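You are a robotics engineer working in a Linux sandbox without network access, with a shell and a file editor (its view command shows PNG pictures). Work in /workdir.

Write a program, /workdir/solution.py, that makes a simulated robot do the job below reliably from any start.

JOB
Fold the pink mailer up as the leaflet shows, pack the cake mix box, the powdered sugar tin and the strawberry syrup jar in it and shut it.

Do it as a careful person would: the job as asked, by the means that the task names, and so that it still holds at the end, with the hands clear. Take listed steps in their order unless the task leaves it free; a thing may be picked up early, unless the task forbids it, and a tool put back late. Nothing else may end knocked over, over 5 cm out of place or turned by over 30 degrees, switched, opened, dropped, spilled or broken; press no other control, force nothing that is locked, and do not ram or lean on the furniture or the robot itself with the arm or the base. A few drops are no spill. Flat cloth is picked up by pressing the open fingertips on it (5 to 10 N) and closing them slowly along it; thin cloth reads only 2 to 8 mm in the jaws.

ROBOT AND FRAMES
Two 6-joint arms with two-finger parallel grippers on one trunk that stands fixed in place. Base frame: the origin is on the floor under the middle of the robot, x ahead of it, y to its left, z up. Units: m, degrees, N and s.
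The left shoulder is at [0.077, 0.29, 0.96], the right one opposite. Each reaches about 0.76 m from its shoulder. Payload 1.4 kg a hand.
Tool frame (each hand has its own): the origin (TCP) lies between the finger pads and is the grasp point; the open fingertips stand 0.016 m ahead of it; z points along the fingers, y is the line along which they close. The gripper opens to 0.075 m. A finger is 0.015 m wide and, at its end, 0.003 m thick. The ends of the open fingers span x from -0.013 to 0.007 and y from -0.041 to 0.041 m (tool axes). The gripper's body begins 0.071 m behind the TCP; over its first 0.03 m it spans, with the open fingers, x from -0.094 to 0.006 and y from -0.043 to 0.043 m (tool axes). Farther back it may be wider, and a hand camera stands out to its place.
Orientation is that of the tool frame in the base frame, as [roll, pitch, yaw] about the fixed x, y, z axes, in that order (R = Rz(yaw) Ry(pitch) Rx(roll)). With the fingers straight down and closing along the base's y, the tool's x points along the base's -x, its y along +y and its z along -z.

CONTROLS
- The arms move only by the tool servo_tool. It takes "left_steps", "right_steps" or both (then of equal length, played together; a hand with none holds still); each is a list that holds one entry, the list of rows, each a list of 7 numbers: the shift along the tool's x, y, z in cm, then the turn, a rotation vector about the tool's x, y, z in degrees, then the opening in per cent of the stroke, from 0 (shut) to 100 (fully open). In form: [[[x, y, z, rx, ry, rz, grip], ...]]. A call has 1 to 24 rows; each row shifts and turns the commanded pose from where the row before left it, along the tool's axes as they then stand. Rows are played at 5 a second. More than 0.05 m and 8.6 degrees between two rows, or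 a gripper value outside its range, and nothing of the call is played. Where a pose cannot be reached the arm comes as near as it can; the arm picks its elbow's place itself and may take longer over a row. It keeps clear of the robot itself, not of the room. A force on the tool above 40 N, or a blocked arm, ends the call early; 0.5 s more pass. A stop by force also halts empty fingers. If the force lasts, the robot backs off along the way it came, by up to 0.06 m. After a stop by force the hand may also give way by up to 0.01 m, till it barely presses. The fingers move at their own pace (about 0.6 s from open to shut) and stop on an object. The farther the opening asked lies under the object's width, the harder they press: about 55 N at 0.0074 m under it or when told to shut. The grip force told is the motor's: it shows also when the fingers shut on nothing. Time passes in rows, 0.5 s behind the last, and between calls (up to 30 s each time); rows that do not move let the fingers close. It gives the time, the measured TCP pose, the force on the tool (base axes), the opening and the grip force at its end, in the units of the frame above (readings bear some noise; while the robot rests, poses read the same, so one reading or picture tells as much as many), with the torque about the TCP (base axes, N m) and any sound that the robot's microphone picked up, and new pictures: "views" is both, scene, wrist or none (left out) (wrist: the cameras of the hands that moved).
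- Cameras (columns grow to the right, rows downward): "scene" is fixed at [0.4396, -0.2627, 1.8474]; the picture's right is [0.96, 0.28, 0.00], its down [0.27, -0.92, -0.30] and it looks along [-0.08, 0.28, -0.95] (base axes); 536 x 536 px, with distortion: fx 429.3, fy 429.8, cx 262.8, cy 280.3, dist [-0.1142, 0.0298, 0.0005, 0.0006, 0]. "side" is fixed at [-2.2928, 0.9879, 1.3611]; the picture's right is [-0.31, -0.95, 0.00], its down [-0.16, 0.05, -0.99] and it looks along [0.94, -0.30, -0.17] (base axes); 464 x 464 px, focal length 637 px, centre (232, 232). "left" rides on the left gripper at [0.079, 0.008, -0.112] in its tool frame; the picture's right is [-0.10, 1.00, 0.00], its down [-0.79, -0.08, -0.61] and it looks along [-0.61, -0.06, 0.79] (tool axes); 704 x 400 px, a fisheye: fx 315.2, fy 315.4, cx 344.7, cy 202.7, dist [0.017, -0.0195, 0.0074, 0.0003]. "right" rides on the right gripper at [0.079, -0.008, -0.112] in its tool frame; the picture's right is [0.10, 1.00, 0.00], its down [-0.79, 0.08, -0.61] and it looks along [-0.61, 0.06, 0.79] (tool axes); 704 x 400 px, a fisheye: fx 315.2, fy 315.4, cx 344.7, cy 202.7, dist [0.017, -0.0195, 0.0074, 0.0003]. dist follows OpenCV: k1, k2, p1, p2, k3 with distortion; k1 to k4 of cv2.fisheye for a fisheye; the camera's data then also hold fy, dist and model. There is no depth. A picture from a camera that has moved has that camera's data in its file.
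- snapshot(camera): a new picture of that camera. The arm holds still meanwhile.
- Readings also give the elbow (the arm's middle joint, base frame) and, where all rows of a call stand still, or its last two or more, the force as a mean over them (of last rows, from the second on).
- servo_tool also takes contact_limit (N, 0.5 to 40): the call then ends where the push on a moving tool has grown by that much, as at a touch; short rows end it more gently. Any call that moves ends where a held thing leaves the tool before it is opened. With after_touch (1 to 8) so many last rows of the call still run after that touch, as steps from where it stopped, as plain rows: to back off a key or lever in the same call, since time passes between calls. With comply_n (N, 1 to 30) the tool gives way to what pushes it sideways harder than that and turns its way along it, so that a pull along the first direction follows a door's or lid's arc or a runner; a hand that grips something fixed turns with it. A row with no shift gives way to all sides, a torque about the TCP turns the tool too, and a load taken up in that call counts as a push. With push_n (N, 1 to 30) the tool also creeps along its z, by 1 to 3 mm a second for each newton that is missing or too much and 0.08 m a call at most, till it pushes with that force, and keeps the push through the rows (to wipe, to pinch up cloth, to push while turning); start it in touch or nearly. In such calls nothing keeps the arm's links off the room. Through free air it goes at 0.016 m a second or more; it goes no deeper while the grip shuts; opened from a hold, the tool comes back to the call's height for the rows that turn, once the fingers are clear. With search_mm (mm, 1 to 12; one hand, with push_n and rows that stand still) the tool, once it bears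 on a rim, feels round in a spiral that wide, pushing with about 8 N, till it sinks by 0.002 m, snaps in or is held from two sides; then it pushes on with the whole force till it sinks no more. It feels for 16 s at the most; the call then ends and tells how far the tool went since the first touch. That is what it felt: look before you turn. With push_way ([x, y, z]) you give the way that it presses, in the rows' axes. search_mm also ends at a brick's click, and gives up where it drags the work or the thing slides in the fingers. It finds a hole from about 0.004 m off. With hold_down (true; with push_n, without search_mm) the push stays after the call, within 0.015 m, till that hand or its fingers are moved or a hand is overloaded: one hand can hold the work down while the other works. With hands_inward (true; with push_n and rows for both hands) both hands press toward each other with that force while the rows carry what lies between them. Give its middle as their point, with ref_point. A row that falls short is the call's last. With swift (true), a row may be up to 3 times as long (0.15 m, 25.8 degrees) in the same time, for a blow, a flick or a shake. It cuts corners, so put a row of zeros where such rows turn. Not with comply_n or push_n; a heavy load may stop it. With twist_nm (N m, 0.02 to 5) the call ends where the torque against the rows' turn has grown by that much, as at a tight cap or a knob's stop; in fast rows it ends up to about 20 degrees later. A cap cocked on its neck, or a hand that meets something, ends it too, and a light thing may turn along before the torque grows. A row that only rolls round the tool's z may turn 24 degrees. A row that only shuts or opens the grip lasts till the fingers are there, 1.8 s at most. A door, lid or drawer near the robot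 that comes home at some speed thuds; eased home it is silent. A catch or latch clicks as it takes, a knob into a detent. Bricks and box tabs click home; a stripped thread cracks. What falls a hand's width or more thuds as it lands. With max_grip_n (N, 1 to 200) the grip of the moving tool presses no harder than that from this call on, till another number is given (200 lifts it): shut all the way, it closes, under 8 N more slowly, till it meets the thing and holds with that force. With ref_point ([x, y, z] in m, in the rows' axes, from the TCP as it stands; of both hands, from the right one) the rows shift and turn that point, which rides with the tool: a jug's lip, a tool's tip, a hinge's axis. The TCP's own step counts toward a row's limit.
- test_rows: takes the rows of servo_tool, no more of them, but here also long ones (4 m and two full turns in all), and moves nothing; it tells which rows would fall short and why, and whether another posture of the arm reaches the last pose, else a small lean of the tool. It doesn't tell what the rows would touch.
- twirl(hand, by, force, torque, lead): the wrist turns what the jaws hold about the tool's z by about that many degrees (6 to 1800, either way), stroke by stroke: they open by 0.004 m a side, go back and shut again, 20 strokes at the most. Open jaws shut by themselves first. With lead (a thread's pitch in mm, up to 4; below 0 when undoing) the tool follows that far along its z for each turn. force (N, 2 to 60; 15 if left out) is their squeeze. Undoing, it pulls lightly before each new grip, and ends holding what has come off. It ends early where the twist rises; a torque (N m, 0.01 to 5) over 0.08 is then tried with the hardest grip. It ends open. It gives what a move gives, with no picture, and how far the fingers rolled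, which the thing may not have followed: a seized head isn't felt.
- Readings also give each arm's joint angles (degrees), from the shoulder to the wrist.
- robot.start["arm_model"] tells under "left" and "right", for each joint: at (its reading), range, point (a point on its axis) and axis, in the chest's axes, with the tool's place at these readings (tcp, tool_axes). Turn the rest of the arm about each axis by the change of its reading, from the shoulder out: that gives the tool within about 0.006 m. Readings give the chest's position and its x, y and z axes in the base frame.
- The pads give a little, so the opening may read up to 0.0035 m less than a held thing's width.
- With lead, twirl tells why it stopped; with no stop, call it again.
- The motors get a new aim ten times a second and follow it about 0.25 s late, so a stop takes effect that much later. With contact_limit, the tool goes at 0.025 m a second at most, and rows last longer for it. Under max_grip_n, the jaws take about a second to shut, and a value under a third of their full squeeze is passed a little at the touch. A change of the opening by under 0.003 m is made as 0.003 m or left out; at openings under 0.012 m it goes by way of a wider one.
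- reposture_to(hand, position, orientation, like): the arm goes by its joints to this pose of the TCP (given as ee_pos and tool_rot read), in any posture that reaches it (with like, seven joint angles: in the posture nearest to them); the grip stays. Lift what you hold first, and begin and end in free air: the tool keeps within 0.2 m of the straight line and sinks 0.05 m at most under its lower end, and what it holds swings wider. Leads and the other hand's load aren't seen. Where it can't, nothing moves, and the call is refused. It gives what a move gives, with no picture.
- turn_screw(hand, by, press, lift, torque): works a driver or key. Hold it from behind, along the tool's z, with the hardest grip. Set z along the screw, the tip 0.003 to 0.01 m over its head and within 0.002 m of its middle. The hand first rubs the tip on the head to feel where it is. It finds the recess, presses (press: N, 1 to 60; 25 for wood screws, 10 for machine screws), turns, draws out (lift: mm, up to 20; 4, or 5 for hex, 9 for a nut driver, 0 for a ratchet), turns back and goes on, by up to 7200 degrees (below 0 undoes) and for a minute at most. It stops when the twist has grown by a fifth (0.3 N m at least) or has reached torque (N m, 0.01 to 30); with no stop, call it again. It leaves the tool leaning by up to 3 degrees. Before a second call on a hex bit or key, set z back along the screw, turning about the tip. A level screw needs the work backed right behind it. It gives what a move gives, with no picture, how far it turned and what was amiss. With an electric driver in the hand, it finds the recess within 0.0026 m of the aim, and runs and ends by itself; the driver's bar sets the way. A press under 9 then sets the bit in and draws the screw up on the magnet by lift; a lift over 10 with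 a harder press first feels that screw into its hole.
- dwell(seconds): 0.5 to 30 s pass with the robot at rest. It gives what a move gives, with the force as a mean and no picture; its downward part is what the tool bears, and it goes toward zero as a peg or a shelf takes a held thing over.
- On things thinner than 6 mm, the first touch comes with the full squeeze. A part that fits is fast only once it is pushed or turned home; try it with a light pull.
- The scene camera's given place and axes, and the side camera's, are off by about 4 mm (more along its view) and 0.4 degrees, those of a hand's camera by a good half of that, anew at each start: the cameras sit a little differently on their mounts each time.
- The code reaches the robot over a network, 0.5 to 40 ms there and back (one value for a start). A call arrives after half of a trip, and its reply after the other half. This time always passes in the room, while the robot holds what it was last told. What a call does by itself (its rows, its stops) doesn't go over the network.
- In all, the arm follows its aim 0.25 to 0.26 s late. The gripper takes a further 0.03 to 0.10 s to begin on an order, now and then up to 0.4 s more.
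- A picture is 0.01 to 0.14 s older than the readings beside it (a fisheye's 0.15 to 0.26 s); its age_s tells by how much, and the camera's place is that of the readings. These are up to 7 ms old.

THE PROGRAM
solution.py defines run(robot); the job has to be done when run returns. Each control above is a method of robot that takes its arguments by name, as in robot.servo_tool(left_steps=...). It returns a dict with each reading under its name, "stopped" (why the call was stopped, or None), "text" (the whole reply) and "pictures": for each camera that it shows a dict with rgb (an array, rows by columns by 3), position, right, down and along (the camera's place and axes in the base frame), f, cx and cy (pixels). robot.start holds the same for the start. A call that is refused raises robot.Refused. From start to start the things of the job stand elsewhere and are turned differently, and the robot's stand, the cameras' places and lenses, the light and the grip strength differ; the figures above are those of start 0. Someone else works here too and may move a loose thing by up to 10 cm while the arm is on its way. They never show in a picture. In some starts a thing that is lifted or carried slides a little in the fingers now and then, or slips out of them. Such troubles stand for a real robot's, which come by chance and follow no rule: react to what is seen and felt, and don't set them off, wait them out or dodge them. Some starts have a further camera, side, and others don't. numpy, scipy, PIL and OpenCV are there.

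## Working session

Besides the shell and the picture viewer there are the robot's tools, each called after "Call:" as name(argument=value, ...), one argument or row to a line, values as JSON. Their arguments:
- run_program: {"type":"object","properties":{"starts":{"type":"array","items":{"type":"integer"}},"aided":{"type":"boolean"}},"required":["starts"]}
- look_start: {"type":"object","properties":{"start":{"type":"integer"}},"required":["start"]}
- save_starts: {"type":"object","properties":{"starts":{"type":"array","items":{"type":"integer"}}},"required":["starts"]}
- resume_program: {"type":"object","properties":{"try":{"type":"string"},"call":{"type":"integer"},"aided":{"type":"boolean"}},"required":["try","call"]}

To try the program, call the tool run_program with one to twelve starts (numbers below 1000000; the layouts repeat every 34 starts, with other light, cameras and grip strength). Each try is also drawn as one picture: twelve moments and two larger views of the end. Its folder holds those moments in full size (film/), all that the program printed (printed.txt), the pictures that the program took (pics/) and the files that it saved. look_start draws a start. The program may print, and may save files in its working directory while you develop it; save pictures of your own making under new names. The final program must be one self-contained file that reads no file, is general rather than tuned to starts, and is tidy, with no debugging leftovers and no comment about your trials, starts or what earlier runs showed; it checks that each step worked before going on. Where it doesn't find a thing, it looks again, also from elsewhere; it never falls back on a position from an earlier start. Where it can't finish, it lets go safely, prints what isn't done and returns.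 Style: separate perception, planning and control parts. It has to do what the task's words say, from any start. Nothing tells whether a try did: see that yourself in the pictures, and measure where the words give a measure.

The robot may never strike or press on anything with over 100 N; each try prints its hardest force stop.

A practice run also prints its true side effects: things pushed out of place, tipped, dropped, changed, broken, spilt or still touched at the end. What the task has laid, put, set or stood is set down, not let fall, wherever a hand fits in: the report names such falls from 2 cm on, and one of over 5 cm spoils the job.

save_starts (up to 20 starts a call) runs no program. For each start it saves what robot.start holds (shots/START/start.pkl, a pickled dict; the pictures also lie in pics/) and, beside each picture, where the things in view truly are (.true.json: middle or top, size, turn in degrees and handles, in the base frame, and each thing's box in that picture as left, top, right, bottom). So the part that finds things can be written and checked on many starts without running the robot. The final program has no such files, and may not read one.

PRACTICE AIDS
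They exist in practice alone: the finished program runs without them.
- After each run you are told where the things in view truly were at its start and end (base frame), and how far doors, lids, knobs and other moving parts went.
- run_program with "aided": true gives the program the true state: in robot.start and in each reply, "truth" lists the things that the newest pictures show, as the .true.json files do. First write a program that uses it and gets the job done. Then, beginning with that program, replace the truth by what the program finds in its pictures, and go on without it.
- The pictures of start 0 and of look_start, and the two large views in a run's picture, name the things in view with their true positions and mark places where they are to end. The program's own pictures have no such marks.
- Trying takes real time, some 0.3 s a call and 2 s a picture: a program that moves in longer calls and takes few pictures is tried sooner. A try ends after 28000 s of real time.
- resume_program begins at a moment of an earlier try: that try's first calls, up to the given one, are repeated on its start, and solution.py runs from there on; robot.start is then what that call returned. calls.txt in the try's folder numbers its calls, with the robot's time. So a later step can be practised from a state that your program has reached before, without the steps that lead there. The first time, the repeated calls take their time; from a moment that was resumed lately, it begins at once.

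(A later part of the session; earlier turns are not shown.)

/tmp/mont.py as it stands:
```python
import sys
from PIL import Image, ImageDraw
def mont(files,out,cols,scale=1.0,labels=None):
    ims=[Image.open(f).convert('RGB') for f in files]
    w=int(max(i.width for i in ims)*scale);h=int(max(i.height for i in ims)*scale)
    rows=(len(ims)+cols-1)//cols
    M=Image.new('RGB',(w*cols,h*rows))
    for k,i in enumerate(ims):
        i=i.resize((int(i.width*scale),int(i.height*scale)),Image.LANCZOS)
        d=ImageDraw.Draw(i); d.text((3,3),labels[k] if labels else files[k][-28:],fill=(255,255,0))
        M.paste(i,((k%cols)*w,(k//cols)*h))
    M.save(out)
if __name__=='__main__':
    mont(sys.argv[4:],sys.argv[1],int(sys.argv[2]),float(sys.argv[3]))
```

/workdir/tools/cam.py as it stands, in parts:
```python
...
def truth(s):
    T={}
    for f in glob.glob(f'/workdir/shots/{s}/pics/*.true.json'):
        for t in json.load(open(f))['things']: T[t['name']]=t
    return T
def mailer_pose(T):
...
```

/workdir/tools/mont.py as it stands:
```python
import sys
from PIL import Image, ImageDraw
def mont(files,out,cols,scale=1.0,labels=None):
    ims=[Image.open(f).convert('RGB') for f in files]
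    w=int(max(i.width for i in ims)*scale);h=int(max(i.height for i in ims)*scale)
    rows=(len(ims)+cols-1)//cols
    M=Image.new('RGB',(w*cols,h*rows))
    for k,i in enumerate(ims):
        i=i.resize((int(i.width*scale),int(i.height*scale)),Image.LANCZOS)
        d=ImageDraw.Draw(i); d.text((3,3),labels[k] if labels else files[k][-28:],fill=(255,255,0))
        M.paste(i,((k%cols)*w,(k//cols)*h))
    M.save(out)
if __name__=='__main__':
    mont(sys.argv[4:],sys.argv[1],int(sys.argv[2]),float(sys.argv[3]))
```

Call:
resume_program(
  try="013_start29",
  call=47,
  aided=true,
)

```text
start 29: the program ran to its end; ended at 205 s after 20 calls; force stops 0; side effects: kit box front is still touched; picture: runs/014_start29/film.png
truly, at the start (base frame, m): pink mailer middle [0.373, -0.021, 0.741], turned -95.0 degrees; cake mix box middle [0.547, -0.507, 0.766], turned -116.0 degrees; pink mailer inside top [0.377, -0.021, 0.743], turned -95.0 degrees; powdered sugar tin middle [0.475, -0.45, 0.766], turned -131.0 degrees; strawberry syrup jar middle [0.388, -0.436, 0.773], turned -119.0 degrees; pink mailer front wall middle [0.271, -0.012, 0.741], turned to 0.0 degrees (shut 90.0, open 0.0); pink mailer right front ear middle [0.261, -0.147, 0.741], turned to -0.0 degrees (shut 90.0, open 0.0); pink mailer right outer wall middle [0.361, -0.166, 0.741], turned to 0.0 degrees (shut 90.0, open 0.0); pink mailer left front ear middle [0.283, 0.122, 0.741], turned to -0.0 degrees (shut 90.0, open 0.0); pink mailer right wall top middle [0.358, -0.205, 0.741], turned to 0.0 degrees (shut 90.0, open 0.0); pink mailer left outer wall middle [0.385, 0.123, 0.741], turned to 0.0 degrees (shut 90.0, open 0.0); pink mailer back wall middle [0.476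, -0.03, 0.741], turned to -0.0 degrees (shut 90.0, open 0.0); pink mailer right inner wall middle [0.355, -0.244, 0.741], turned to 0.0 degrees (shut 90.0, open 0.0); pink mailer right back ear middle [0.463, -0.164, 0.741], turned to 0.0 degrees (shut 90.0, open 0.0); pink mailer left wall top middle [0.389, 0.163, 0.741], turned to 0.0 degrees (shut 90.0, open 0.0); pink mailer left back ear middle [0.486, 0.105, 0.741], turned to 0.0 degrees (shut 90.0, open 0.0)
truly, at the end (base frame, m): pink mailer middle [0.373, -0.021, 0.742], turned -95.0 degrees; cake mix box middle [0.547, -0.507, 0.766], turned -116.0 degrees; pink mailer inside top [0.377, -0.022, 0.743], turned -95.0 degrees; powdered sugar tin middle [0.475, -0.45, 0.766], turned -131.0 degrees; strawberry syrup jar middle [0.388, -0.436, 0.773], turned -119.0 degrees; pink mailer left front ear middle [0.284, 0.122, 0.742], turned to 0.6 degrees (shut 90.0, open 0.0); pink mailer right front ear middle [0.263, -0.11, 0.771], turned to 103.9 degrees (shut 90.0, open 0.0); pink mailer front wall middle [0.271, -0.012, 0.742], turned to -0.0 degrees (shut 90.0, open 0.0); pink mailer left outer wall middle [0.386, 0.123, 0.742], turned to 0.4 degrees (shut 90.0, open 0.0); pink mailer right outer wall middle [0.361, -0.166, 0.742], turned to 0.0 degrees (shut 90.0, open 0.0); pink mailer left wall top middle [0.389, 0.163, 0.742], turned to -0.0 degrees (shut 90.0, open 0.0); pink mailer right wall top middle [0.357, -0.205, 0.742], turned to -0.0 degrees (shut 90.0, open 0.0); pink mailer left inner wall middle [0.393, 0.202, 0.742], turned to -0.0 degrees (shut 90.0, open 0.0); pink mailer right inner wall middle [0.354, -0.245, 0.742], turned to -0.0 degrees (shut 90.0, open 0.0); pink mailer left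 back ear middle [0.486, 0.104, 0.742], turned to 0.5 degrees (shut 90.0, open 0.0); pink mailer right back ear middle [0.463, -0.165, 0.742], turned to -0.0 degrees (shut 90.0, open 0.0)
truly, parts that move: pink mailer front wall turns from 90 (shut) to 0 (open) degrees: 0 at the start, 0 to 0 on the way, -0 at the end; pink mailer right front ear turns from 90 (shut) to 0 (open) degrees: -0 at the start, -0 to 172 on the way, 103.9 at the end; pink mailer right outer wall turns from 90 (shut) to 0 (open) degrees: 0 at the start, 0 to 0 on the way, 0 at the end; pink mailer left front ear turns from 90 (shut) to 0 (open) degrees: -0 at the start, -0 to 0.6 on the way, 0.6 at the end; pink mailer right wall top turns from 90 (shut) to 0 (open) degrees: 0 at the start, 0 to 0 on the way, -0 at the end; pink mailer left outer wall turns from 90 (shut) to 0 (open) degrees: 0 at the start, 0 to 0.6 on the way, 0.4 at the end; pink mailer back wall turns from 90 (shut) to 0 (open) degrees: -0 at the start, -0 to -0 on the way, -0 at the end; pink mailer right inner wall turns from 90 (shut) to 0 (open) degrees: 0 at the start, 0 to 0 on the way, -0 at the end
resume 96.2 9/st_96.2.pkl [0.2769, 0.0751, 0.7615] [0.2753, -0.1396, 0.8439]
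100.6 at150 F0 w0 r42 R [ 73.  -95.   20.2] [ 1.9 -1.3  1.5] rfe=150 
103.4    rel R [120.5 -91.   39.2] [-1.2  0.6 -1.3] rfe=83 
106.2 at150 F0 w0 r42 R [ 70.7 -94.2  20.8] [ 2.6 -1.2  1.9] rfe=151 
109.0    rel R [119.  -95.1  38.8] [-0.5  0.8  0.7] rfe=86 
111.7 at150 F0 w25 r42 R [ 72.  -95.   19.9] [ 1.3 -1.7  1.3] rfe=151 
140.1    rel R [121.7 -94.9  39.5] [-0.7  1.3 -0.8] rfe=91 
143.2 at170 F0 w0 r42 R [ 67.9 -94.9   8.4] [ 3.9 -2.2  3.7] rfe=172 
146.4    rel R [120.5 -93.4  40.1] [-1.7  1.7 -0.6] rfe=97 
149.8 at175 F4 w0 r42 R [ 67.3 -94.1   8.3] [ 5.6 -0.7 13.4] rfe=172 
153.4    rel R [125.3 -94.8  37.6] [-1.4  1.5  0. ] rfe=101 
157.8 at175 F15 w0 r42 R [ 69.3 -93.4   7.7] [ 5.8 -0.7 25.9] rfe=172 
162.4    rel R [122.5 -93.3  38.2] [-1.5  1.3 -0.6] rfe=103 
167.0 at175 F15 w0 r15 R [ 95.  -92.7   4.3] [ 4.  -1.1 22.4] rfe=172 
171.6    rel R [113.7 -94.5  13.8] [-0.3  0.7 -0.5] rfe=104 
175.7 at175 F10 w25 r42 R [ 68.4 -93.2   8. ] [ 5.2 -1.6 20.7] rfe=172 
205.5    rel R [123.  -92.4  37.2] [-0.8  0.8 -0.4] rfe=104
```

```bash
cd /workdir; ls; cat dev/kin.py; cat dev/core.py; cat dev/flat.py; cat solution.py
```

```text
dev
pics
runs
shots
solution.py
start0
tools
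v
import numpy as np
from scipy.spatial.transform import Rotation as Rot
def rx(a): c,s=np.cos(a),np.sin(a); return np.array([[1,0,0],[0,c,-s],[0,s,c]])
def ry(a): c,s=np.cos(a),np.sin(a); return np.array([[c,0,s],[0,1,0],[-s,0,c]])
def rz(a): c,s=np.cos(a),np.sin(a); return np.array([[c,-s,0],[s,c,0],[0,0,1]])
def rv(v): return Rot.from_rotvec(v).as_matrix()
def logR(R): return Rot.from_matrix(R).as_rotvec()
def T_(R=None,p=(0,0,0)):
    T=np.eye(4); T[:3,3]=p
    if R is not None: T[:3,:3]=R
    return T
def inv(T): return T_(T[:3,:3].T,-T[:3,:3].T@T[:3,3])
def ap(T,P): return np.asarray(P,float)@T[:3,:3].T+T[:3,3]
TOOL=np.array([[0,0,1.],[0,1,0],[-1,0,0]])
TCPW=np.array([0.044,0,0.1663])
SIDE={'left':1,'right':-1}
UP,FORE,FA,WR=0.264,np.hypot(.245,.06),np.arctan2(.06,.245),0.074
def q_of(h,r):
    a=np.radians(r); s=SIDE[h]
    return np.array([-s*a[0],a[1],a[3]-np.pi/2,a[4],s*(a[5]-np.pi/2),-s*a[6]])
def reading_of(h,q):
    s=SIDE[h]; d=np.degrees(q)
    return [-s*d[0],d[1],0,d[2]+90,d[3],s*d[4]+90,-s*d[5]]
LO=np.radians([-148,-88,-88,-88,-88,-118]);HI=np.radians([148,118,85,88,88,118])
def chain(h,q):
    b=np.array([0.06,0.3*SIDE[h],0.96]); R=rz(q[0]); s=b+R@[0.02,0,0]
    R=R@ry(q[1]); e=s+R@[0,0,UP]; R=R@ry(q[2]); w=e+R@[.245,0,.06]
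    R=R@ry(q[3]); c=w+R@[WR,0,0]; R=R@rz(q[4])@rx(q[5])@TOOL
    return s,e,w,c,T_(R,c+R@TCPW)
def fk(h,q): return chain(h,q)[-1]
def ik(h,T):
    R=T[:3,:3]; c=T[:3,3]-R@TCPW-[0.06,0.3*SIDE[h],0.96]
    q0=np.arctan2(c[1],c[0]); M=rz(-q0)@R@TOOL.T
    q4=np.arcsin(np.clip(M[1,0],-1,1)); pit=np.arctan2(-M[2,0],M[0,0]); q5=np.arctan2(-M[1,2],M[1,1])
    x=np.hypot(c[0],c[1])-0.02-WR*np.cos(pit); z=c[2]+WR*np.sin(pit); d=np.hypot(x,z)
    ce=(d*d-UP*UP-FORE*FORE)/(2*UP*FORE)
    be=np.arccos(np.clip(ce,-1,1))
    q1=np.arctan2(x,z)-np.arctan2(FORE*np.sin(be),UP+FORE*np.cos(be)); q2=be-np.pi/2+FA
    q=np.array([q0,q1,q2,pit-q1-q2,q4,q5])
    return q, min((q-LO).min(),(HI-q).min(),(UP+FORE-d)*6)
def jac(h,q):
    T=fk(h,q); J=np.zeros((6,6))
    for j in range(6):
        d=q.copy(); d[j]+=1e-5; U=fk(h,d); J[:3,j]=(U[:3,3]-T[:3,3])/1e-5; J[3:,j]=logR(U[:3,:3]@T[:3,:3].T)/1e-5
    return J
def pose_of(r,h): return T_(Rot.from_euler('xyz',r[h+'_tool_rot'],degrees=True).as_matrix(),r[h+'_ee_pos'])
DOWN=np.diag([-1.,1,-1])
def lerp(A,B,t): return T_(A[:3,:3]@rv(logR(A[:3,:3].T@B[:3,:3])*t),A[:3,3]*(1-t)+B[:3,3]*t)
def dist(A,B): return np.linalg.norm(A[:3,3]-B[:3,3]),np.linalg.norm(logR(A[:3,:3].T@B[:3,:3]))
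def row(A,B,g):
    D=inv(A)@B; return [float(v) for v in np.r_[D[:3,3]*100,np.degrees(logR(D[:3,:3])),g]]
import sys,pickle,time,os; sys.path[:0]=['/workdir/dev','/workdir/tools']
from flat import *
from PIL import Image
np.set_printoptions(precision=1,suppress=True,linewidth=190)
H=('left','right'); DEAD=np.radians([.37,1.2,.8,.8,.9,.72]); LASH=np.radians([.2,.12,.07,.08,.15,.04]); TIP=0.016
KP=np.array([80,80,80,10,10,10.])
class Arm:
    def __init__(s,h,r):
        s.h=h; s.cmd=pose_of(r,h); s.x=np.zeros(15); s.dir=np.zeros(6); s.g=100.; s.W=np.zeros(6); s.views=[]; s.read(r); s.goal=s.true(); s.X=None
    def read(s,r):
        s.q=ik(s.h,pose_of(r,s.h))[0]; s.F=np.array(r[s.h+'_force']); s.w=r[s.h+'_gripper_width']; s.gf=r[s.h+'_grip_force']
        s.side=np.clip((ik(s.h,s.cmd)[0]-s.q)/DEAD*1.5,-1,1)
    def model(s,q,side,x=None):
        x=s.x if x is None else x
        return T_(None,x[6:9])@fk(s.h,q+x[:6]-LASH*side)
    def true(s): return s.model(s.q,s.side)
    def q_for(s,T):
        q,m=ik(s.h,T_(None,-s.x[6:9])@T); return q-s.x[:6],m
    def mount(s,x=None):
        x=s.x if x is None else x
        return s.X@T_(rv(x[12:15]),x[9:12])
    def cam(s,r):
        c=Cam(r['pictures'][s.h])
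        if s.X is None: s.X=inv(pose_of(r,s.h))@camT(c)
        setT(c,s.true()@s.mount()); return c
    def solve(s):
        pr=np.r_[[.06]*6,[.02]*3,[.002]*3,[.004]*3]
        def f(x):
            r=[]
            for q,side,T in s.views:
                U=s.model(q,side,x)@s.mount(x); D=inv(U)@T; k=np.array([0,0,.15])
                r+=[(ap(D,k)-k)/.001,logR(D[:3,:3])/.003]
            return np.r_[np.concatenate(r),x/pr]
        o=least_squares(f,s.x,loss='soft_l1',x_scale=pr); s.x=o.x
        return np.sqrt((o.fun[:-15].reshape(-1,6)**2).mean(0))
class Rig:
    def __init__(s,robot,run=None):
        s.robot=robot; s.r=robot.start; s.a={h:Arm(h,s.r) for h in H}; s.truth={}; s.n=0; s.log=[]
        for h in H:
            if h in s.r['pictures']: s.a[h].cam(s.r)
        s.note(s.r)
        if run:
            import glob
            f=min(glob.glob('/workdir/runs/%s_*/st_*.pkl'%run),key=lambda f:abs(float(f.split('st_')[-1][:-4])-s.r['t']))
            print('resume',s.r['t'],f[-13:],s.r['left_ee_pos'],s.r['right_ee_pos']); s.restore(f); s.snap()
    def key(s): return 'st_%.1f.pkl'%s.r['t']
    def note(s,r):
        s.fresh={t['name'].replace('pink mailer ',''):t for t in (r.get('truth') or [])} if r.get('pictures') else {}
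        s.truth.update(s.fresh)
    def M(s):
        p,th=mailer_pose({'pink mailer '+k:v for k,v in s.fresh.items() if 'outer' in k or k in('front wall','back wall')}); return T_(rz(th),[*p,.74])
    def angles(s): return ' '.join('%s=%.0f'%(''.join(w[0] for w in k.split()),t['now']) for k,t in sorted(s.fresh.items()) if 'now' in t and abs(t['now'])>.6)+''.join(' M%s %d t%d'%(t['centre'],t['yaw'],t['tilt']) for k,t in s.fresh.items() if k=='pink mailer')
    def move(s,paths,step=.03,hold=0,**k):
        """paths: hand -> list of poses or (pose, grip); equal lengths"""
        P={}
        for h,p in paths.items():
            a=s.a[h]; p=p if isinstance(p,list) else [p]; o=[(a.goal,a.g,a.W)]
            for w in p:
                w=w if isinstance(w,tuple) else (w,)
                o.append((w[0],w[1] if len(w)>1 and w[1] is not None else o[-1][1],w[2] if len(w)>2 else np.zeros(6)))
            P[h]=o
        N=max(len(p) for p in P.values())
        for p in P.values(): p+=[p[-1]]*(N-len(p))
        seq={h:[] for h in P}
        for i in range(N-1):
            n=max(1,int(np.ceil(max(max(np.linalg.norm(p[i][2]-p[i+1][2])/2.5,dist(p[i][0],p[i+1][0])[0]/step,dist(p[i][0],p[i+1][0])[1]/min(step*5,.11)) for p in P.values())-1e-6)))
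            for h,p in P.items(): seq[h]+=[(lerp(p[i][0],p[i+1][0],(j+1)/n),p[i][1]+(p[i+1][1]-p[i][1])*(j+1)/n,p[i][2]+(p[i+1][2]-p[i][2])*(j+1)/n) for j in range(n)]
        rows={}
        for h,sq in seq.items():
            a=s.a[h]; qp=a.q_for(a.goal)[0]; rows[h]=[]; worst=9
            for T,g,W in sq:
                q,m=a.q_for(T); worst=min(worst,m); a.dir=np.clip(a.dir+(q-qp)/np.radians(.15),-1,1); qp=q
                C=fk(h,np.clip(q+a.dir*(DEAD+LASH)+(jac(h,q).T@W/KP if W.any() else 0),LO,HI)); d,t=dist(a.cmd,C); f=max(d/.049,t/.149)
                if f>1: C=lerp(a.cmd,C,1/f)
                rows[h].append(row(a.cmd,C,g)); a.cmd=C; a.goal=T; a.g=g; a.W=W
            if worst<-.03: raise Exception(('unreachable',h,round(worst,2),np.degrees(q)))
            rows[h]+=[[0]*6+[a.g]]*hold
        n=len(rows[h])
        for i in range(0,n,24):
            kk=dict(k)
            if i+24<n: kk.pop('views',None)
            r=s.robot.servo_tool(**{h+'_steps':[rows[h][i:i+24]] for h in rows},**kk); s.n+=1
            bad=r['stopped'] or 'short' in r['text']
            if bad:
                print('!!',r['t'],r['stopped'],[l[-75:] for l in r['text'].split('\n') if 'short' in l])
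                for h in rows: s.a[h].cmd=pose_of(r,h)
            for a in s.a.values(): a.read(r)
            if bad:
                for h in rows: s.a[h].goal=s.a[h].true(); s.a[h].dir[:]=0; s.a[h].W=np.zeros(6)
                break
        s.r=r; s.note(r); s.save(s.key())
        s.log.append((r['t'],{h:(ik(h,a.cmd)[0],a.q.copy(),a.dir.copy(),a.F,h in paths) for h,a in s.a.items()},hold)); pickle.dump(s.log,open('jl.pkl','wb'))
        for l in r['text'].split('\n'):
            if 'sound' in l or 'heard' in l or 'click' in l: print('   ',l)
        return r
    def snap(s,cam='scene'):
        r=s.robot.snapshot(camera=cam); s.n+=1; s.note(r); return r
    def calibrate(s,M):
        rng=np.random.default_rng(2)
        for it,(x,y,z,yaw,pit,rol) in enumerate([(.36,.16,.87,.5,0,0),(.45,.13,.83,.1,-.3,.1),(.42,.2,.8,1.1,-.2,-.2),(.33,.13,.81,1.2,-.1,.3),(.3,.2,.86,.1,-.5,0),(.42,.17,.85,-.3,0.1,.3)]):
            s.move({h:(T_(rz(-SIDE[h]*yaw)@ry(pit)@rx(-SIDE[h]*rol)@DOWN,[x,M[1,3]*.5+SIDE[h]*y,z]),0) for h in H},step=.04,hold=3,views='wrist')
            for a in s.a.values():
                c=a.cam(s.r); T,g,res,_=fit_cam(c,M)
                if g.sum()>80: a.views.append((a.q.copy(),a.side.copy(),T))
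                e=a.solve(); a.goal=a.true()
                if it==5: print(a.h,len(a.views),e,np.degrees(a.x[:6]),a.x[6:12]*1000)
    def save(s,name):
        pickle.dump({h:(a.x,a.cmd,a.dir,a.g,a.goal,a.X,a.views,a.W) for h,a in s.a.items()},open(name,'wb'))
    def restore(s,name):
        for h,v in pickle.load(open(name,'rb')).items():
            a=s.a[h]; a.x,a.cmd,a.dir,a.g,a.goal,a.X,a.views=v[:7]; a.W=v[7] if len(v)>7 else np.zeros(6); a.read(s.r)
def hand(M,p,cam,tilt=0,lean=0,at=(0,0,TIP)):
    """tool pose with tool point `at` at mailer point p (mm); cam: heading (deg) of tool +x; top leans by tilt (deg) toward heading lean"""
    R=rv(np.radians(tilt)*np.array([-np.sin(np.radians(lean)),np.cos(np.radians(lean)),0]))@rz(np.radians(cam+180))@DOWN
    return M@T_(R,np.array(p)/1000-R@np.array(at))

def push(M,T,F,at=(0,0,TIP),g=None):
    F=M[:3,:3]@np.array(F,float); return (T,g,np.r_[F,np.cross(T[:3,:3]@np.array(at),F)])
import sys; sys.path[:0]=['/workdir/dev','/workdir/tools']
from kin import *
from cam import Cam,load,truth,mailer_pose
import cv2
from scipy.optimize import least_squares
HALF=[(0,-128.5),(7,-131),(11,-139.2),(105,-139.2),(105,-137.5),(141,-135.5),(167,-121),(167,-74),(164,-70),(168,-66.8),(181,-66.8),(188,-63),(259,-60),(259,-46),(262,-44),(262,-24),(259,-22),(259,22),(262,24),(262,44),(259,46),(259,60),(188,63),(181,66.8),(168,66.8),(164,70),(167,74),(167,121),(141,135.5),(105,137.5),(100,141),(117,149),(133,159.5),(146,174),(161,197),(161,240),(98,262),(97,269.5),(92,270),(92,320),(88,330),(78,336),(0,336)]
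OUT=np.array(HALF+[(-x,y) for x,y in HALF[::-1][1:-1]])/1000
def samples(step=.005):
    P=[];D=[]
    for a,b in zip(OUT,np.roll(OUT,-1,0)):
        L=np.linalg.norm(b-a)
        if L<.008: continue
        n=max(1,int(L/step))
        for t in (np.arange(n)+.5)/n: P.append(a+(b-a)*t); D.append((b-a)/L)
    return np.array(P),np.array(D)
SP,SD=samples()
def pinkness(rgb):
    f=cv2.GaussianBlur(rgb.astype(np.float32),(0,0),.7)+6
    return np.log(f[...,0]/f[...,1]),f.max(2)
def camT(c): return T_(c.R,c.p)
def setT(c,T): c.R=T[:3,:3]; c.p=T[:3,3]
def fit_cam(c,M,verbose=False):
    pk,val=pinkness(c.rgb); T0=camT(c)
    lo=np.median(pk[(val>90)&(pk<.1)]); hi=np.median(pk[(val>90)&(pk>lo+.14)&(pk<lo+.45)])
    s=np.clip((pk-lo)/(hi-lo),0,1).astype(np.float32); ok=cv2.erode((val>62).astype(np.uint8),np.ones((5,5))).astype(np.float32)
    P=ap(M,np.c_[SP,np.full(len(SP),.0015)]); P2=ap(M,np.c_[SP+1e-3*SD[:,::-1]*[1,-1],np.full(len(SP),.0015)]); P3=ap(M,np.c_[SP+1e-3*SD,np.full(len(SP),.0015)])
    x=np.zeros(6)
    def at(x): setT(c,T0@T_(rv(x[3:]),x[:3])); return c.proj(P)
    for it,W in enumerate([45,45,35,25,18,12,8,5,4,4]):
        u=at(x); t=c.proj(P3)-u; n=t[:,::-1]*[1,-1]; n/=np.linalg.norm(n,axis=1,keepdims=True); n*=np.sign(((c.proj(P2)-u)*n).sum(1))[:,None]
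        o=np.arange(-W-3,W+3.1,.5); G=(u[:,None]+n[:,None]*o[None,:,None]).astype(np.float32)
        S=cv2.remap(s,G[...,0],G[...,1],cv2.INTER_LINEAR); K=cv2.remap(ok,G[...,0],G[...,1],cv2.INTER_LINEAR)
        g=sum(S[:,6-k:S.shape[1]-6-k]-S[:,6+k:S.shape[1]-6+k] for k in (1,2,3,4,6))/5*(np.minimum(K[:,:-12],K[:,12:])>.9); oo=o[6:-6]
        b=(g*(1-.3*np.abs(oo)/W)).argmax(1); good=g[np.arange(len(g)),b]>.4
        tgt=u+n*oo[b][:,None]
        f=lambda x: np.r_[((at(x)-tgt)*n).sum(1)[good]/max(W/6,.7),x[:3]/.01,x[3:]/.06]
        x=least_squares(f,x,loss='cauchy',x_scale=[.001]*3+[.005]*3,max_nfev=8).x
    res=((at(x)-tgt)*n).sum(1)
    return camT(c),good&(np.abs(res)<2.5),res,tgt
def draw(c,M,im=None):
    im=c.rgb.copy() if im is None else im
    for p in c.proj(ap(M,np.c_[SP,np.full(len(SP),.0015)])): cv2.circle(im,(int(p[0]*8),int(p[1]*8)),6,(0,255,0),-1,cv2.LINE_AA,3)
    return im
import sys; sys.path.insert(0,'/workdir/dev')
from core import *
def run(robot):
    g=Rig(robot,'013'); M=T_(rz(np.radians(-95)),[.3733,-.0212,.74]); L,R=g.a['left'],g.a['right']
    fo=(0,-.0375,TIP)
    def rep(tag):
        print(g.r['t'],tag,'R',ap(inv(M)@R.true(),fo)*1000,R.F@M[:3,:3],g.angles().split('M')[0])
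    def rh(x,z,t=24): return hand(M,(x,-92,z),-90,t,0,fo)
    pol=lambda r,a,t=24:rh(105+r*np.cos(np.radians(a)),1.5+r*np.sin(np.radians(a)),t)
    g.move({'right':[pol(75,40),pol(45,45)]})
    def fold(a,F=0,wait=0,r=42):
        g.move({'right':[pol(r,b) for b in np.arange(90,a+1,10)]+[push(M,pol(r,a),(0,0,-F),fo)]},step=.01,hold=2,views='both'); rep('at%d F%d w%d r%d'%(a,F,wait,r))
        if wait: robot.dwell(seconds=wait)
        g.move({'right':[pol(r,b) for b in np.arange(a,60,-10)]},step=.015,hold=2,views='both'); rep('   rel')
    fold(150); fold(150); fold(150,0,25); fold(170); fold(175,4); fold(175,15); fold(175,15,0,15); fold(175,10,25)
```

View /workdir/start0/pics/000_scene.png

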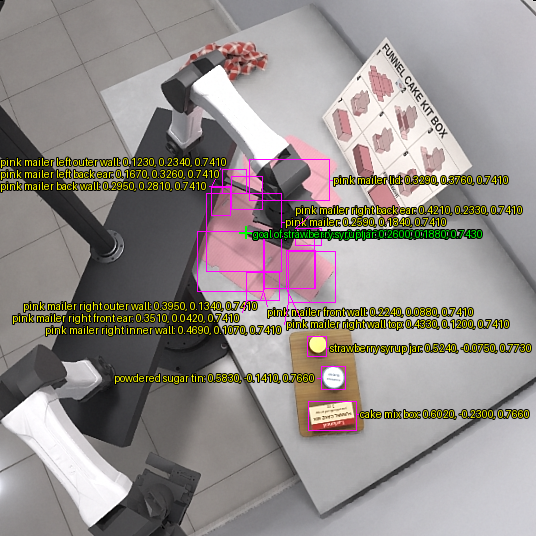

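```bash
cd /workdir; cat tools/cam.py; ls runs runs/014_start29 runs/014_start29/pics | head -70; python3 - <<'E'
import sys; sys.path[:0]=['tools','dev']
from cam import *
import json
for s in range(34):
    T=truth(s); p,th=mailer_pose(T)
    R=np.array([[np.cos(th),np.sin(th)],[-np.sin(th),np.cos(th)]])
    o=''
    for k in ('cake mix box','powdered sugar tin','strawberry syrup jar'):
        if k in T: 
            c=np.array(T[k].get('centre',T[k].get('top')))[:2]; o+=' %s(%.2f,%.2f|%4d,%4d)'%(k[:3],*c,*(R@(c-p)*1000))
    print(s,'%.3f %.3f %4d'%(*p,np.degrees(th)),'robot',(R@(-p)*1000).round(),o)
E
```

```text
import numpy as np, json, cv2, pickle, glob
from PIL import Image
class Cam:
    def __init__(s,d):
        s.p=np.array(d['position'],float); R=np.array([d['right'],d['down'],d['along']],float).T
        u,_,vt=np.linalg.svd(R); s.R=u@vt
        s.fx=d['f']; s.fy=d.get('fy',d['f']); s.cx=d['cx']; s.cy=d['cy']; s.dist=np.array(d.get('dist',[0]*5),float); s.fish=d.get('model')=='fisheye'
        s.rgb=d.get('rgb')
    def proj(s,P):
        Q=(np.asarray(P,float)-s.p)@s.R
        if s.fish:
            r=np.hypot(Q[...,0],Q[...,1])+1e-12; t=np.arctan2(r,Q[...,2]); k=s.dist; t2=t*t
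            d=t*(1+t2*(k[0]+t2*(k[1]+t2*(k[2]+t2*k[3]))))/r
            x=Q[...,0]*d; y=Q[...,1]*d
        else:
            z=np.maximum(Q[...,2],1e-3);a=Q[...,0]/z; b=Q[...,1]/z; r2=a*a+b*b; k=s.dist
            d=1+r2*(k[0]+r2*(k[1]+r2*k[4]))
            x=a*d+2*k[2]*a*b+k[3]*(r2+2*a*a); y=b*d+k[2]*(r2+2*b*b)+2*k[3]*a*b
        return np.stack([s.fx*x+s.cx,s.fy*y+s.cy],-1)
def load(png):
    d=json.load(open(png[:-4]+'.json')); d['rgb']=np.array(Image.open(png).convert('RGB')); return Cam(d)
def truth(s):
    T={}
    for f in glob.glob(f'/workdir/shots/{s}/pics/*.true.json'):
        for t in json.load(open(f))['things']: T[t['name']]=t
    return T
def mailer_pose(T):
    L={'front wall':(0,-66.5),'back wall':(0,66.5),'right outer wall':(108.2,0),'left outer wall':(-108.2,0),'right inner wall':(188,0),'left inner wall':(-188,0),'right wall top':(181.3,0),'left wall top':(-181.3,0),'lid':(0,139.4),'right front ear':(105,-103.8),'left front ear':(-105,-103.8),'right back ear':(105,103.7),'left back ear':(-105,103.7)}
    A=[];B=[]
    for n,v in L.items():
        if 'pink mailer '+n in T: A.append(np.array(v)/1000);B.append(T['pink mailer '+n]['pivot'][:2])
    A=np.array(A);B=np.array(B);a=A-A.mean(0);b=B-B.mean(0)
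    th=np.arctan2((a[:,0]*b[:,1]-a[:,1]*b[:,0]).sum(),(a*b).sum()); R=np.array([[np.cos(th),-np.sin(th)],[np.sin(th),np.cos(th)]])
    return B.mean(0)-R@A.mean(0),th
runs:
003_start29
004_start29
004_start63
005_start29
006_start29
007_start29
008_start29
009_start29
010_start29
011_start29
012_start29
013_start29
014_start29

runs/014_start29:
calls.txt
film
film.png
jl.pkl
pics
printed.txt
solution.py
st_100.6.pkl
st_103.4.pkl
st_106.2.pkl
st_109.0.pkl
st_111.7.pkl
st_140.1.pkl
st_143.2.pkl
st_146.4.pkl
st_149.8.pkl
st_153.4.pkl
st_157.8.pkl
st_162.4.pkl
st_167.0.pkl
st_171.6.pkl
st_175.7.pkl
st_205.5.pkl
st_97.5.pkl

runs/014_start29/pics:
069_right.json
069_right.png
069_scene.json
069_scene.png
070_scene.json
070_scene.png
072_right.json
072_right.png
072_scene.json
072_scene.png
073_right.json
073_right.png
073_scene.json
073_scene.png
074_right.json
074_right.png
074_scene.json
074_scene.png
075_right.json
075_right.png
075_scene.json
075_scene.png
076_right.json
076_right.png
076_scene.json
076_scene.png
079_right.json
079_right.png
0 0.259 0.184  -20 robot [-180. -262.]  cak(0.60,-0.23| 464,-270) pow(0.58,-0.14| 416,-193) str(0.52,-0.07| 337,-152)
1 0.374 0.224 -108 robot [ 333. -281.]  cak(0.48,-0.15| 320, 217) pow(0.48,-0.24| 407, 248) str(0.52,-0.32| 464, 315)
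2 0.382 0.114  -51 robot [-150. -370.]  cak(0.74,-0.20| 466,  82) pow(0.73,-0.11| 388, 129) str(0.67,-0.04| 299, 130)
3 0.352 0.011  -44 robot [-242. -256.]  cak(0.66,-0.27| 413,  18) pow(0.69,-0.18| 371, 100) str(0.67,-0.09| 298, 148)
4 0.375 0.139  -78 robot [  63. -395.]  cak(0.64,-0.19| 379, 198) pow(0.64,-0.10| 288, 216) str(0.60,-0.03| 205, 188)
5 0.359 0.242  -13 robot [-294. -317.]  cak(0.60,-0.02| 292,-196) pow(0.62,-0.10| 336,-275) str(0.69,-0.17| 411,-322)
6 0.278 0.197  -61 robot [  40. -338.]  cak(0.65,-0.02| 374, 223) pow(0.58,-0.08| 393, 135) str(0.56,-0.17| 451,  68)
7 0.435 0.226  -50 robot [ -99. -481.]  cak(0.54,-0.15| 355,-151) pow(0.58,-0.23| 444,-171) str(0.66,-0.28| 528,-145)
8 0.304 0.057  -64 robot [ -81. -298.]  cak(0.62,-0.11| 293, 212) pow(0.68,-0.19| 382, 229) str(0.76,-0.22| 449, 285)
9 0.295 0.187  -71 robot [  81. -340.]  cak(0.61,-0.09| 358, 207) pow(0.67,-0.02| 320, 290) str(0.70,0.06| 249, 342)
10 0.360 0.146  -72 robot [  34. -387.]  cak(0.54,-0.16| 341,  85) pow(0.60,-0.22| 424, 123) str(0.69,-0.25| 476, 194)
11 0.367 0.161  -62 robot [ -28. -400.]  cak(0.38,-0.17| 299,-148) pow(0.46,-0.20| 364, -83) str(0.55,-0.18| 388,   1)
12 0.308 0.157 -113 robot [ 268. -218.]  cak(0.57,-0.21| 229, 388) pow(0.49,-0.17| 221, 297) str(0.40,-0.17| 257, 217)
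13 0.332 0.172  -31 robot [-194. -320.]  cak(0.54,-0.10| 320,-120) pow(0.62,-0.06| 369, -44) str(0.68,0.01| 375,  44)
14 0.386 0.169  -79 robot [  99. -409.]  cak(0.72,-0.10| 323, 285) pow(0.63,-0.08| 292, 199) str(0.55,-0.11| 307, 112)
15 0.286 -0.096 -124 robot [  85. -290.]  cak(0.47,-0.64| 345, 460) pow(0.42,-0.56| 304, 378) str(0.35,-0.52| 308, 290)
16 0.349 0.125  -62 robot [ -49. -368.]  cak(0.54,-0.14| 321,  49) pow(0.60,-0.20| 409,  75) str(0.69,-0.23| 471, 138)
17 0.308 0.098  -67 robot [ -27. -322.]  cak(0.69,-0.20| 418, 242) pow(0.73,-0.11| 358, 311) str(0.73,-0.03| 275, 341)
18 0.355 0.195 -120 robot [ 348. -206.]  cak(0.53,-0.24| 287, 377) pow(0.45,-0.20| 292, 286) str(0.36,-0.20| 339, 211)
19 0.376 0.181  -22 robot [-277. -313.]  cak(0.70,-0.21| 447,-239) pow(0.73,-0.13| 449,-149) str(0.72,-0.04| 408, -71)
20 0.350 0.194  -33 robot [-185. -355.]  cak(0.70,-0.18| 497,-121) pow(0.70,-0.09| 446, -46) str(0.65,-0.01| 367,  -6)
21 0.426 0.129  -39 robot [-250. -368.]  cak(0.56,-0.18| 303,-154) pow(0.63,-0.25| 394,-164) str(0.71,-0.27| 475,-131)
22 0.404 0.204  -93 robot [ 226. -392.]  cak(0.55,-0.14| 340, 165) pow(0.55,-0.23| 430, 171) str(0.60,-0.31| 504, 219)
23 0.419 0.130  -23 robot [-335. -283.]  cak(0.64,-0.18| 328,-196) pow(0.71,-0.24| 415,-223) str(0.80,-0.26| 501,-205)
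24 0.320 0.041  -38 robot [-223. -233.]  cak(0.76,-0.23| 512,  63) pow(0.68,-0.19| 423,  42) str(0.59,-0.20| 359, -18)
25 0.276 0.188  -11 robot [-235. -238.]  cak(0.64,-0.01| 395,-125) pow(0.58,-0.08| 348,-203) str(0.56,-0.17| 346,-292)
26 0.353 0.222 -105 robot [ 307. -283.]  cak(0.48,-0.14| 321, 216) pow(0.45,-0.23| 412, 212) str(0.47,-0.32| 491, 253)
27 0.422 0.250 -119 robot [ 426. -241.]  cak(0.39,-0.16| 366, 176) pow(0.42,-0.24| 425, 246) str(0.49,-0.30| 443, 333)
28 0.364 0.195  -72 robot [  77. -405.]  cak(0.72,-0.13| 413, 244) pow(0.64,-0.08| 344, 184) str(0.56,-0.07| 315, 101)
29 0.373 -0.021  -94 robot [  10. -374.]  cak(0.55,-0.51| 469, 213) pow(0.47,-0.45| 419, 136) str(0.39,-0.44| 412,  49)
30 0.355 0.043  -58 robot [-151. -324.]  cak(0.68,-0.32| 479,  85) pow(0.67,-0.23| 397, 126) str(0.62,-0.15| 309, 123)
31 0.301 0.093  -23 robot [-237. -207.]  cak(0.68,-0.23| 473,-144) pow(0.61,-0.16| 390,-107) str(0.53,-0.14| 302,-114)
32 0.288 0.105  -74 robot [  23. -305.]  cak(0.57,-0.12| 293, 215) pow(0.65,-0.17| 360, 276) str(0.74,-0.17| 389, 360)
33 0.324 0.165  -48 robot [ -90. -352.]  cak(0.75,-0.17| 534, 101) pow(0.69,-0.10| 443,  98) str(0.61,-0.08| 368,  52)
```

```bash
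cd /workdir; python3 tools/mont.py v/m.png 6 0.55 $(for i in 1 2 3 4 5 6 7 8 9 10 11 12 13 14 15 16 17 18; do echo shots/$i/pics/*scene.png; done)
```

```text
(no output)
```

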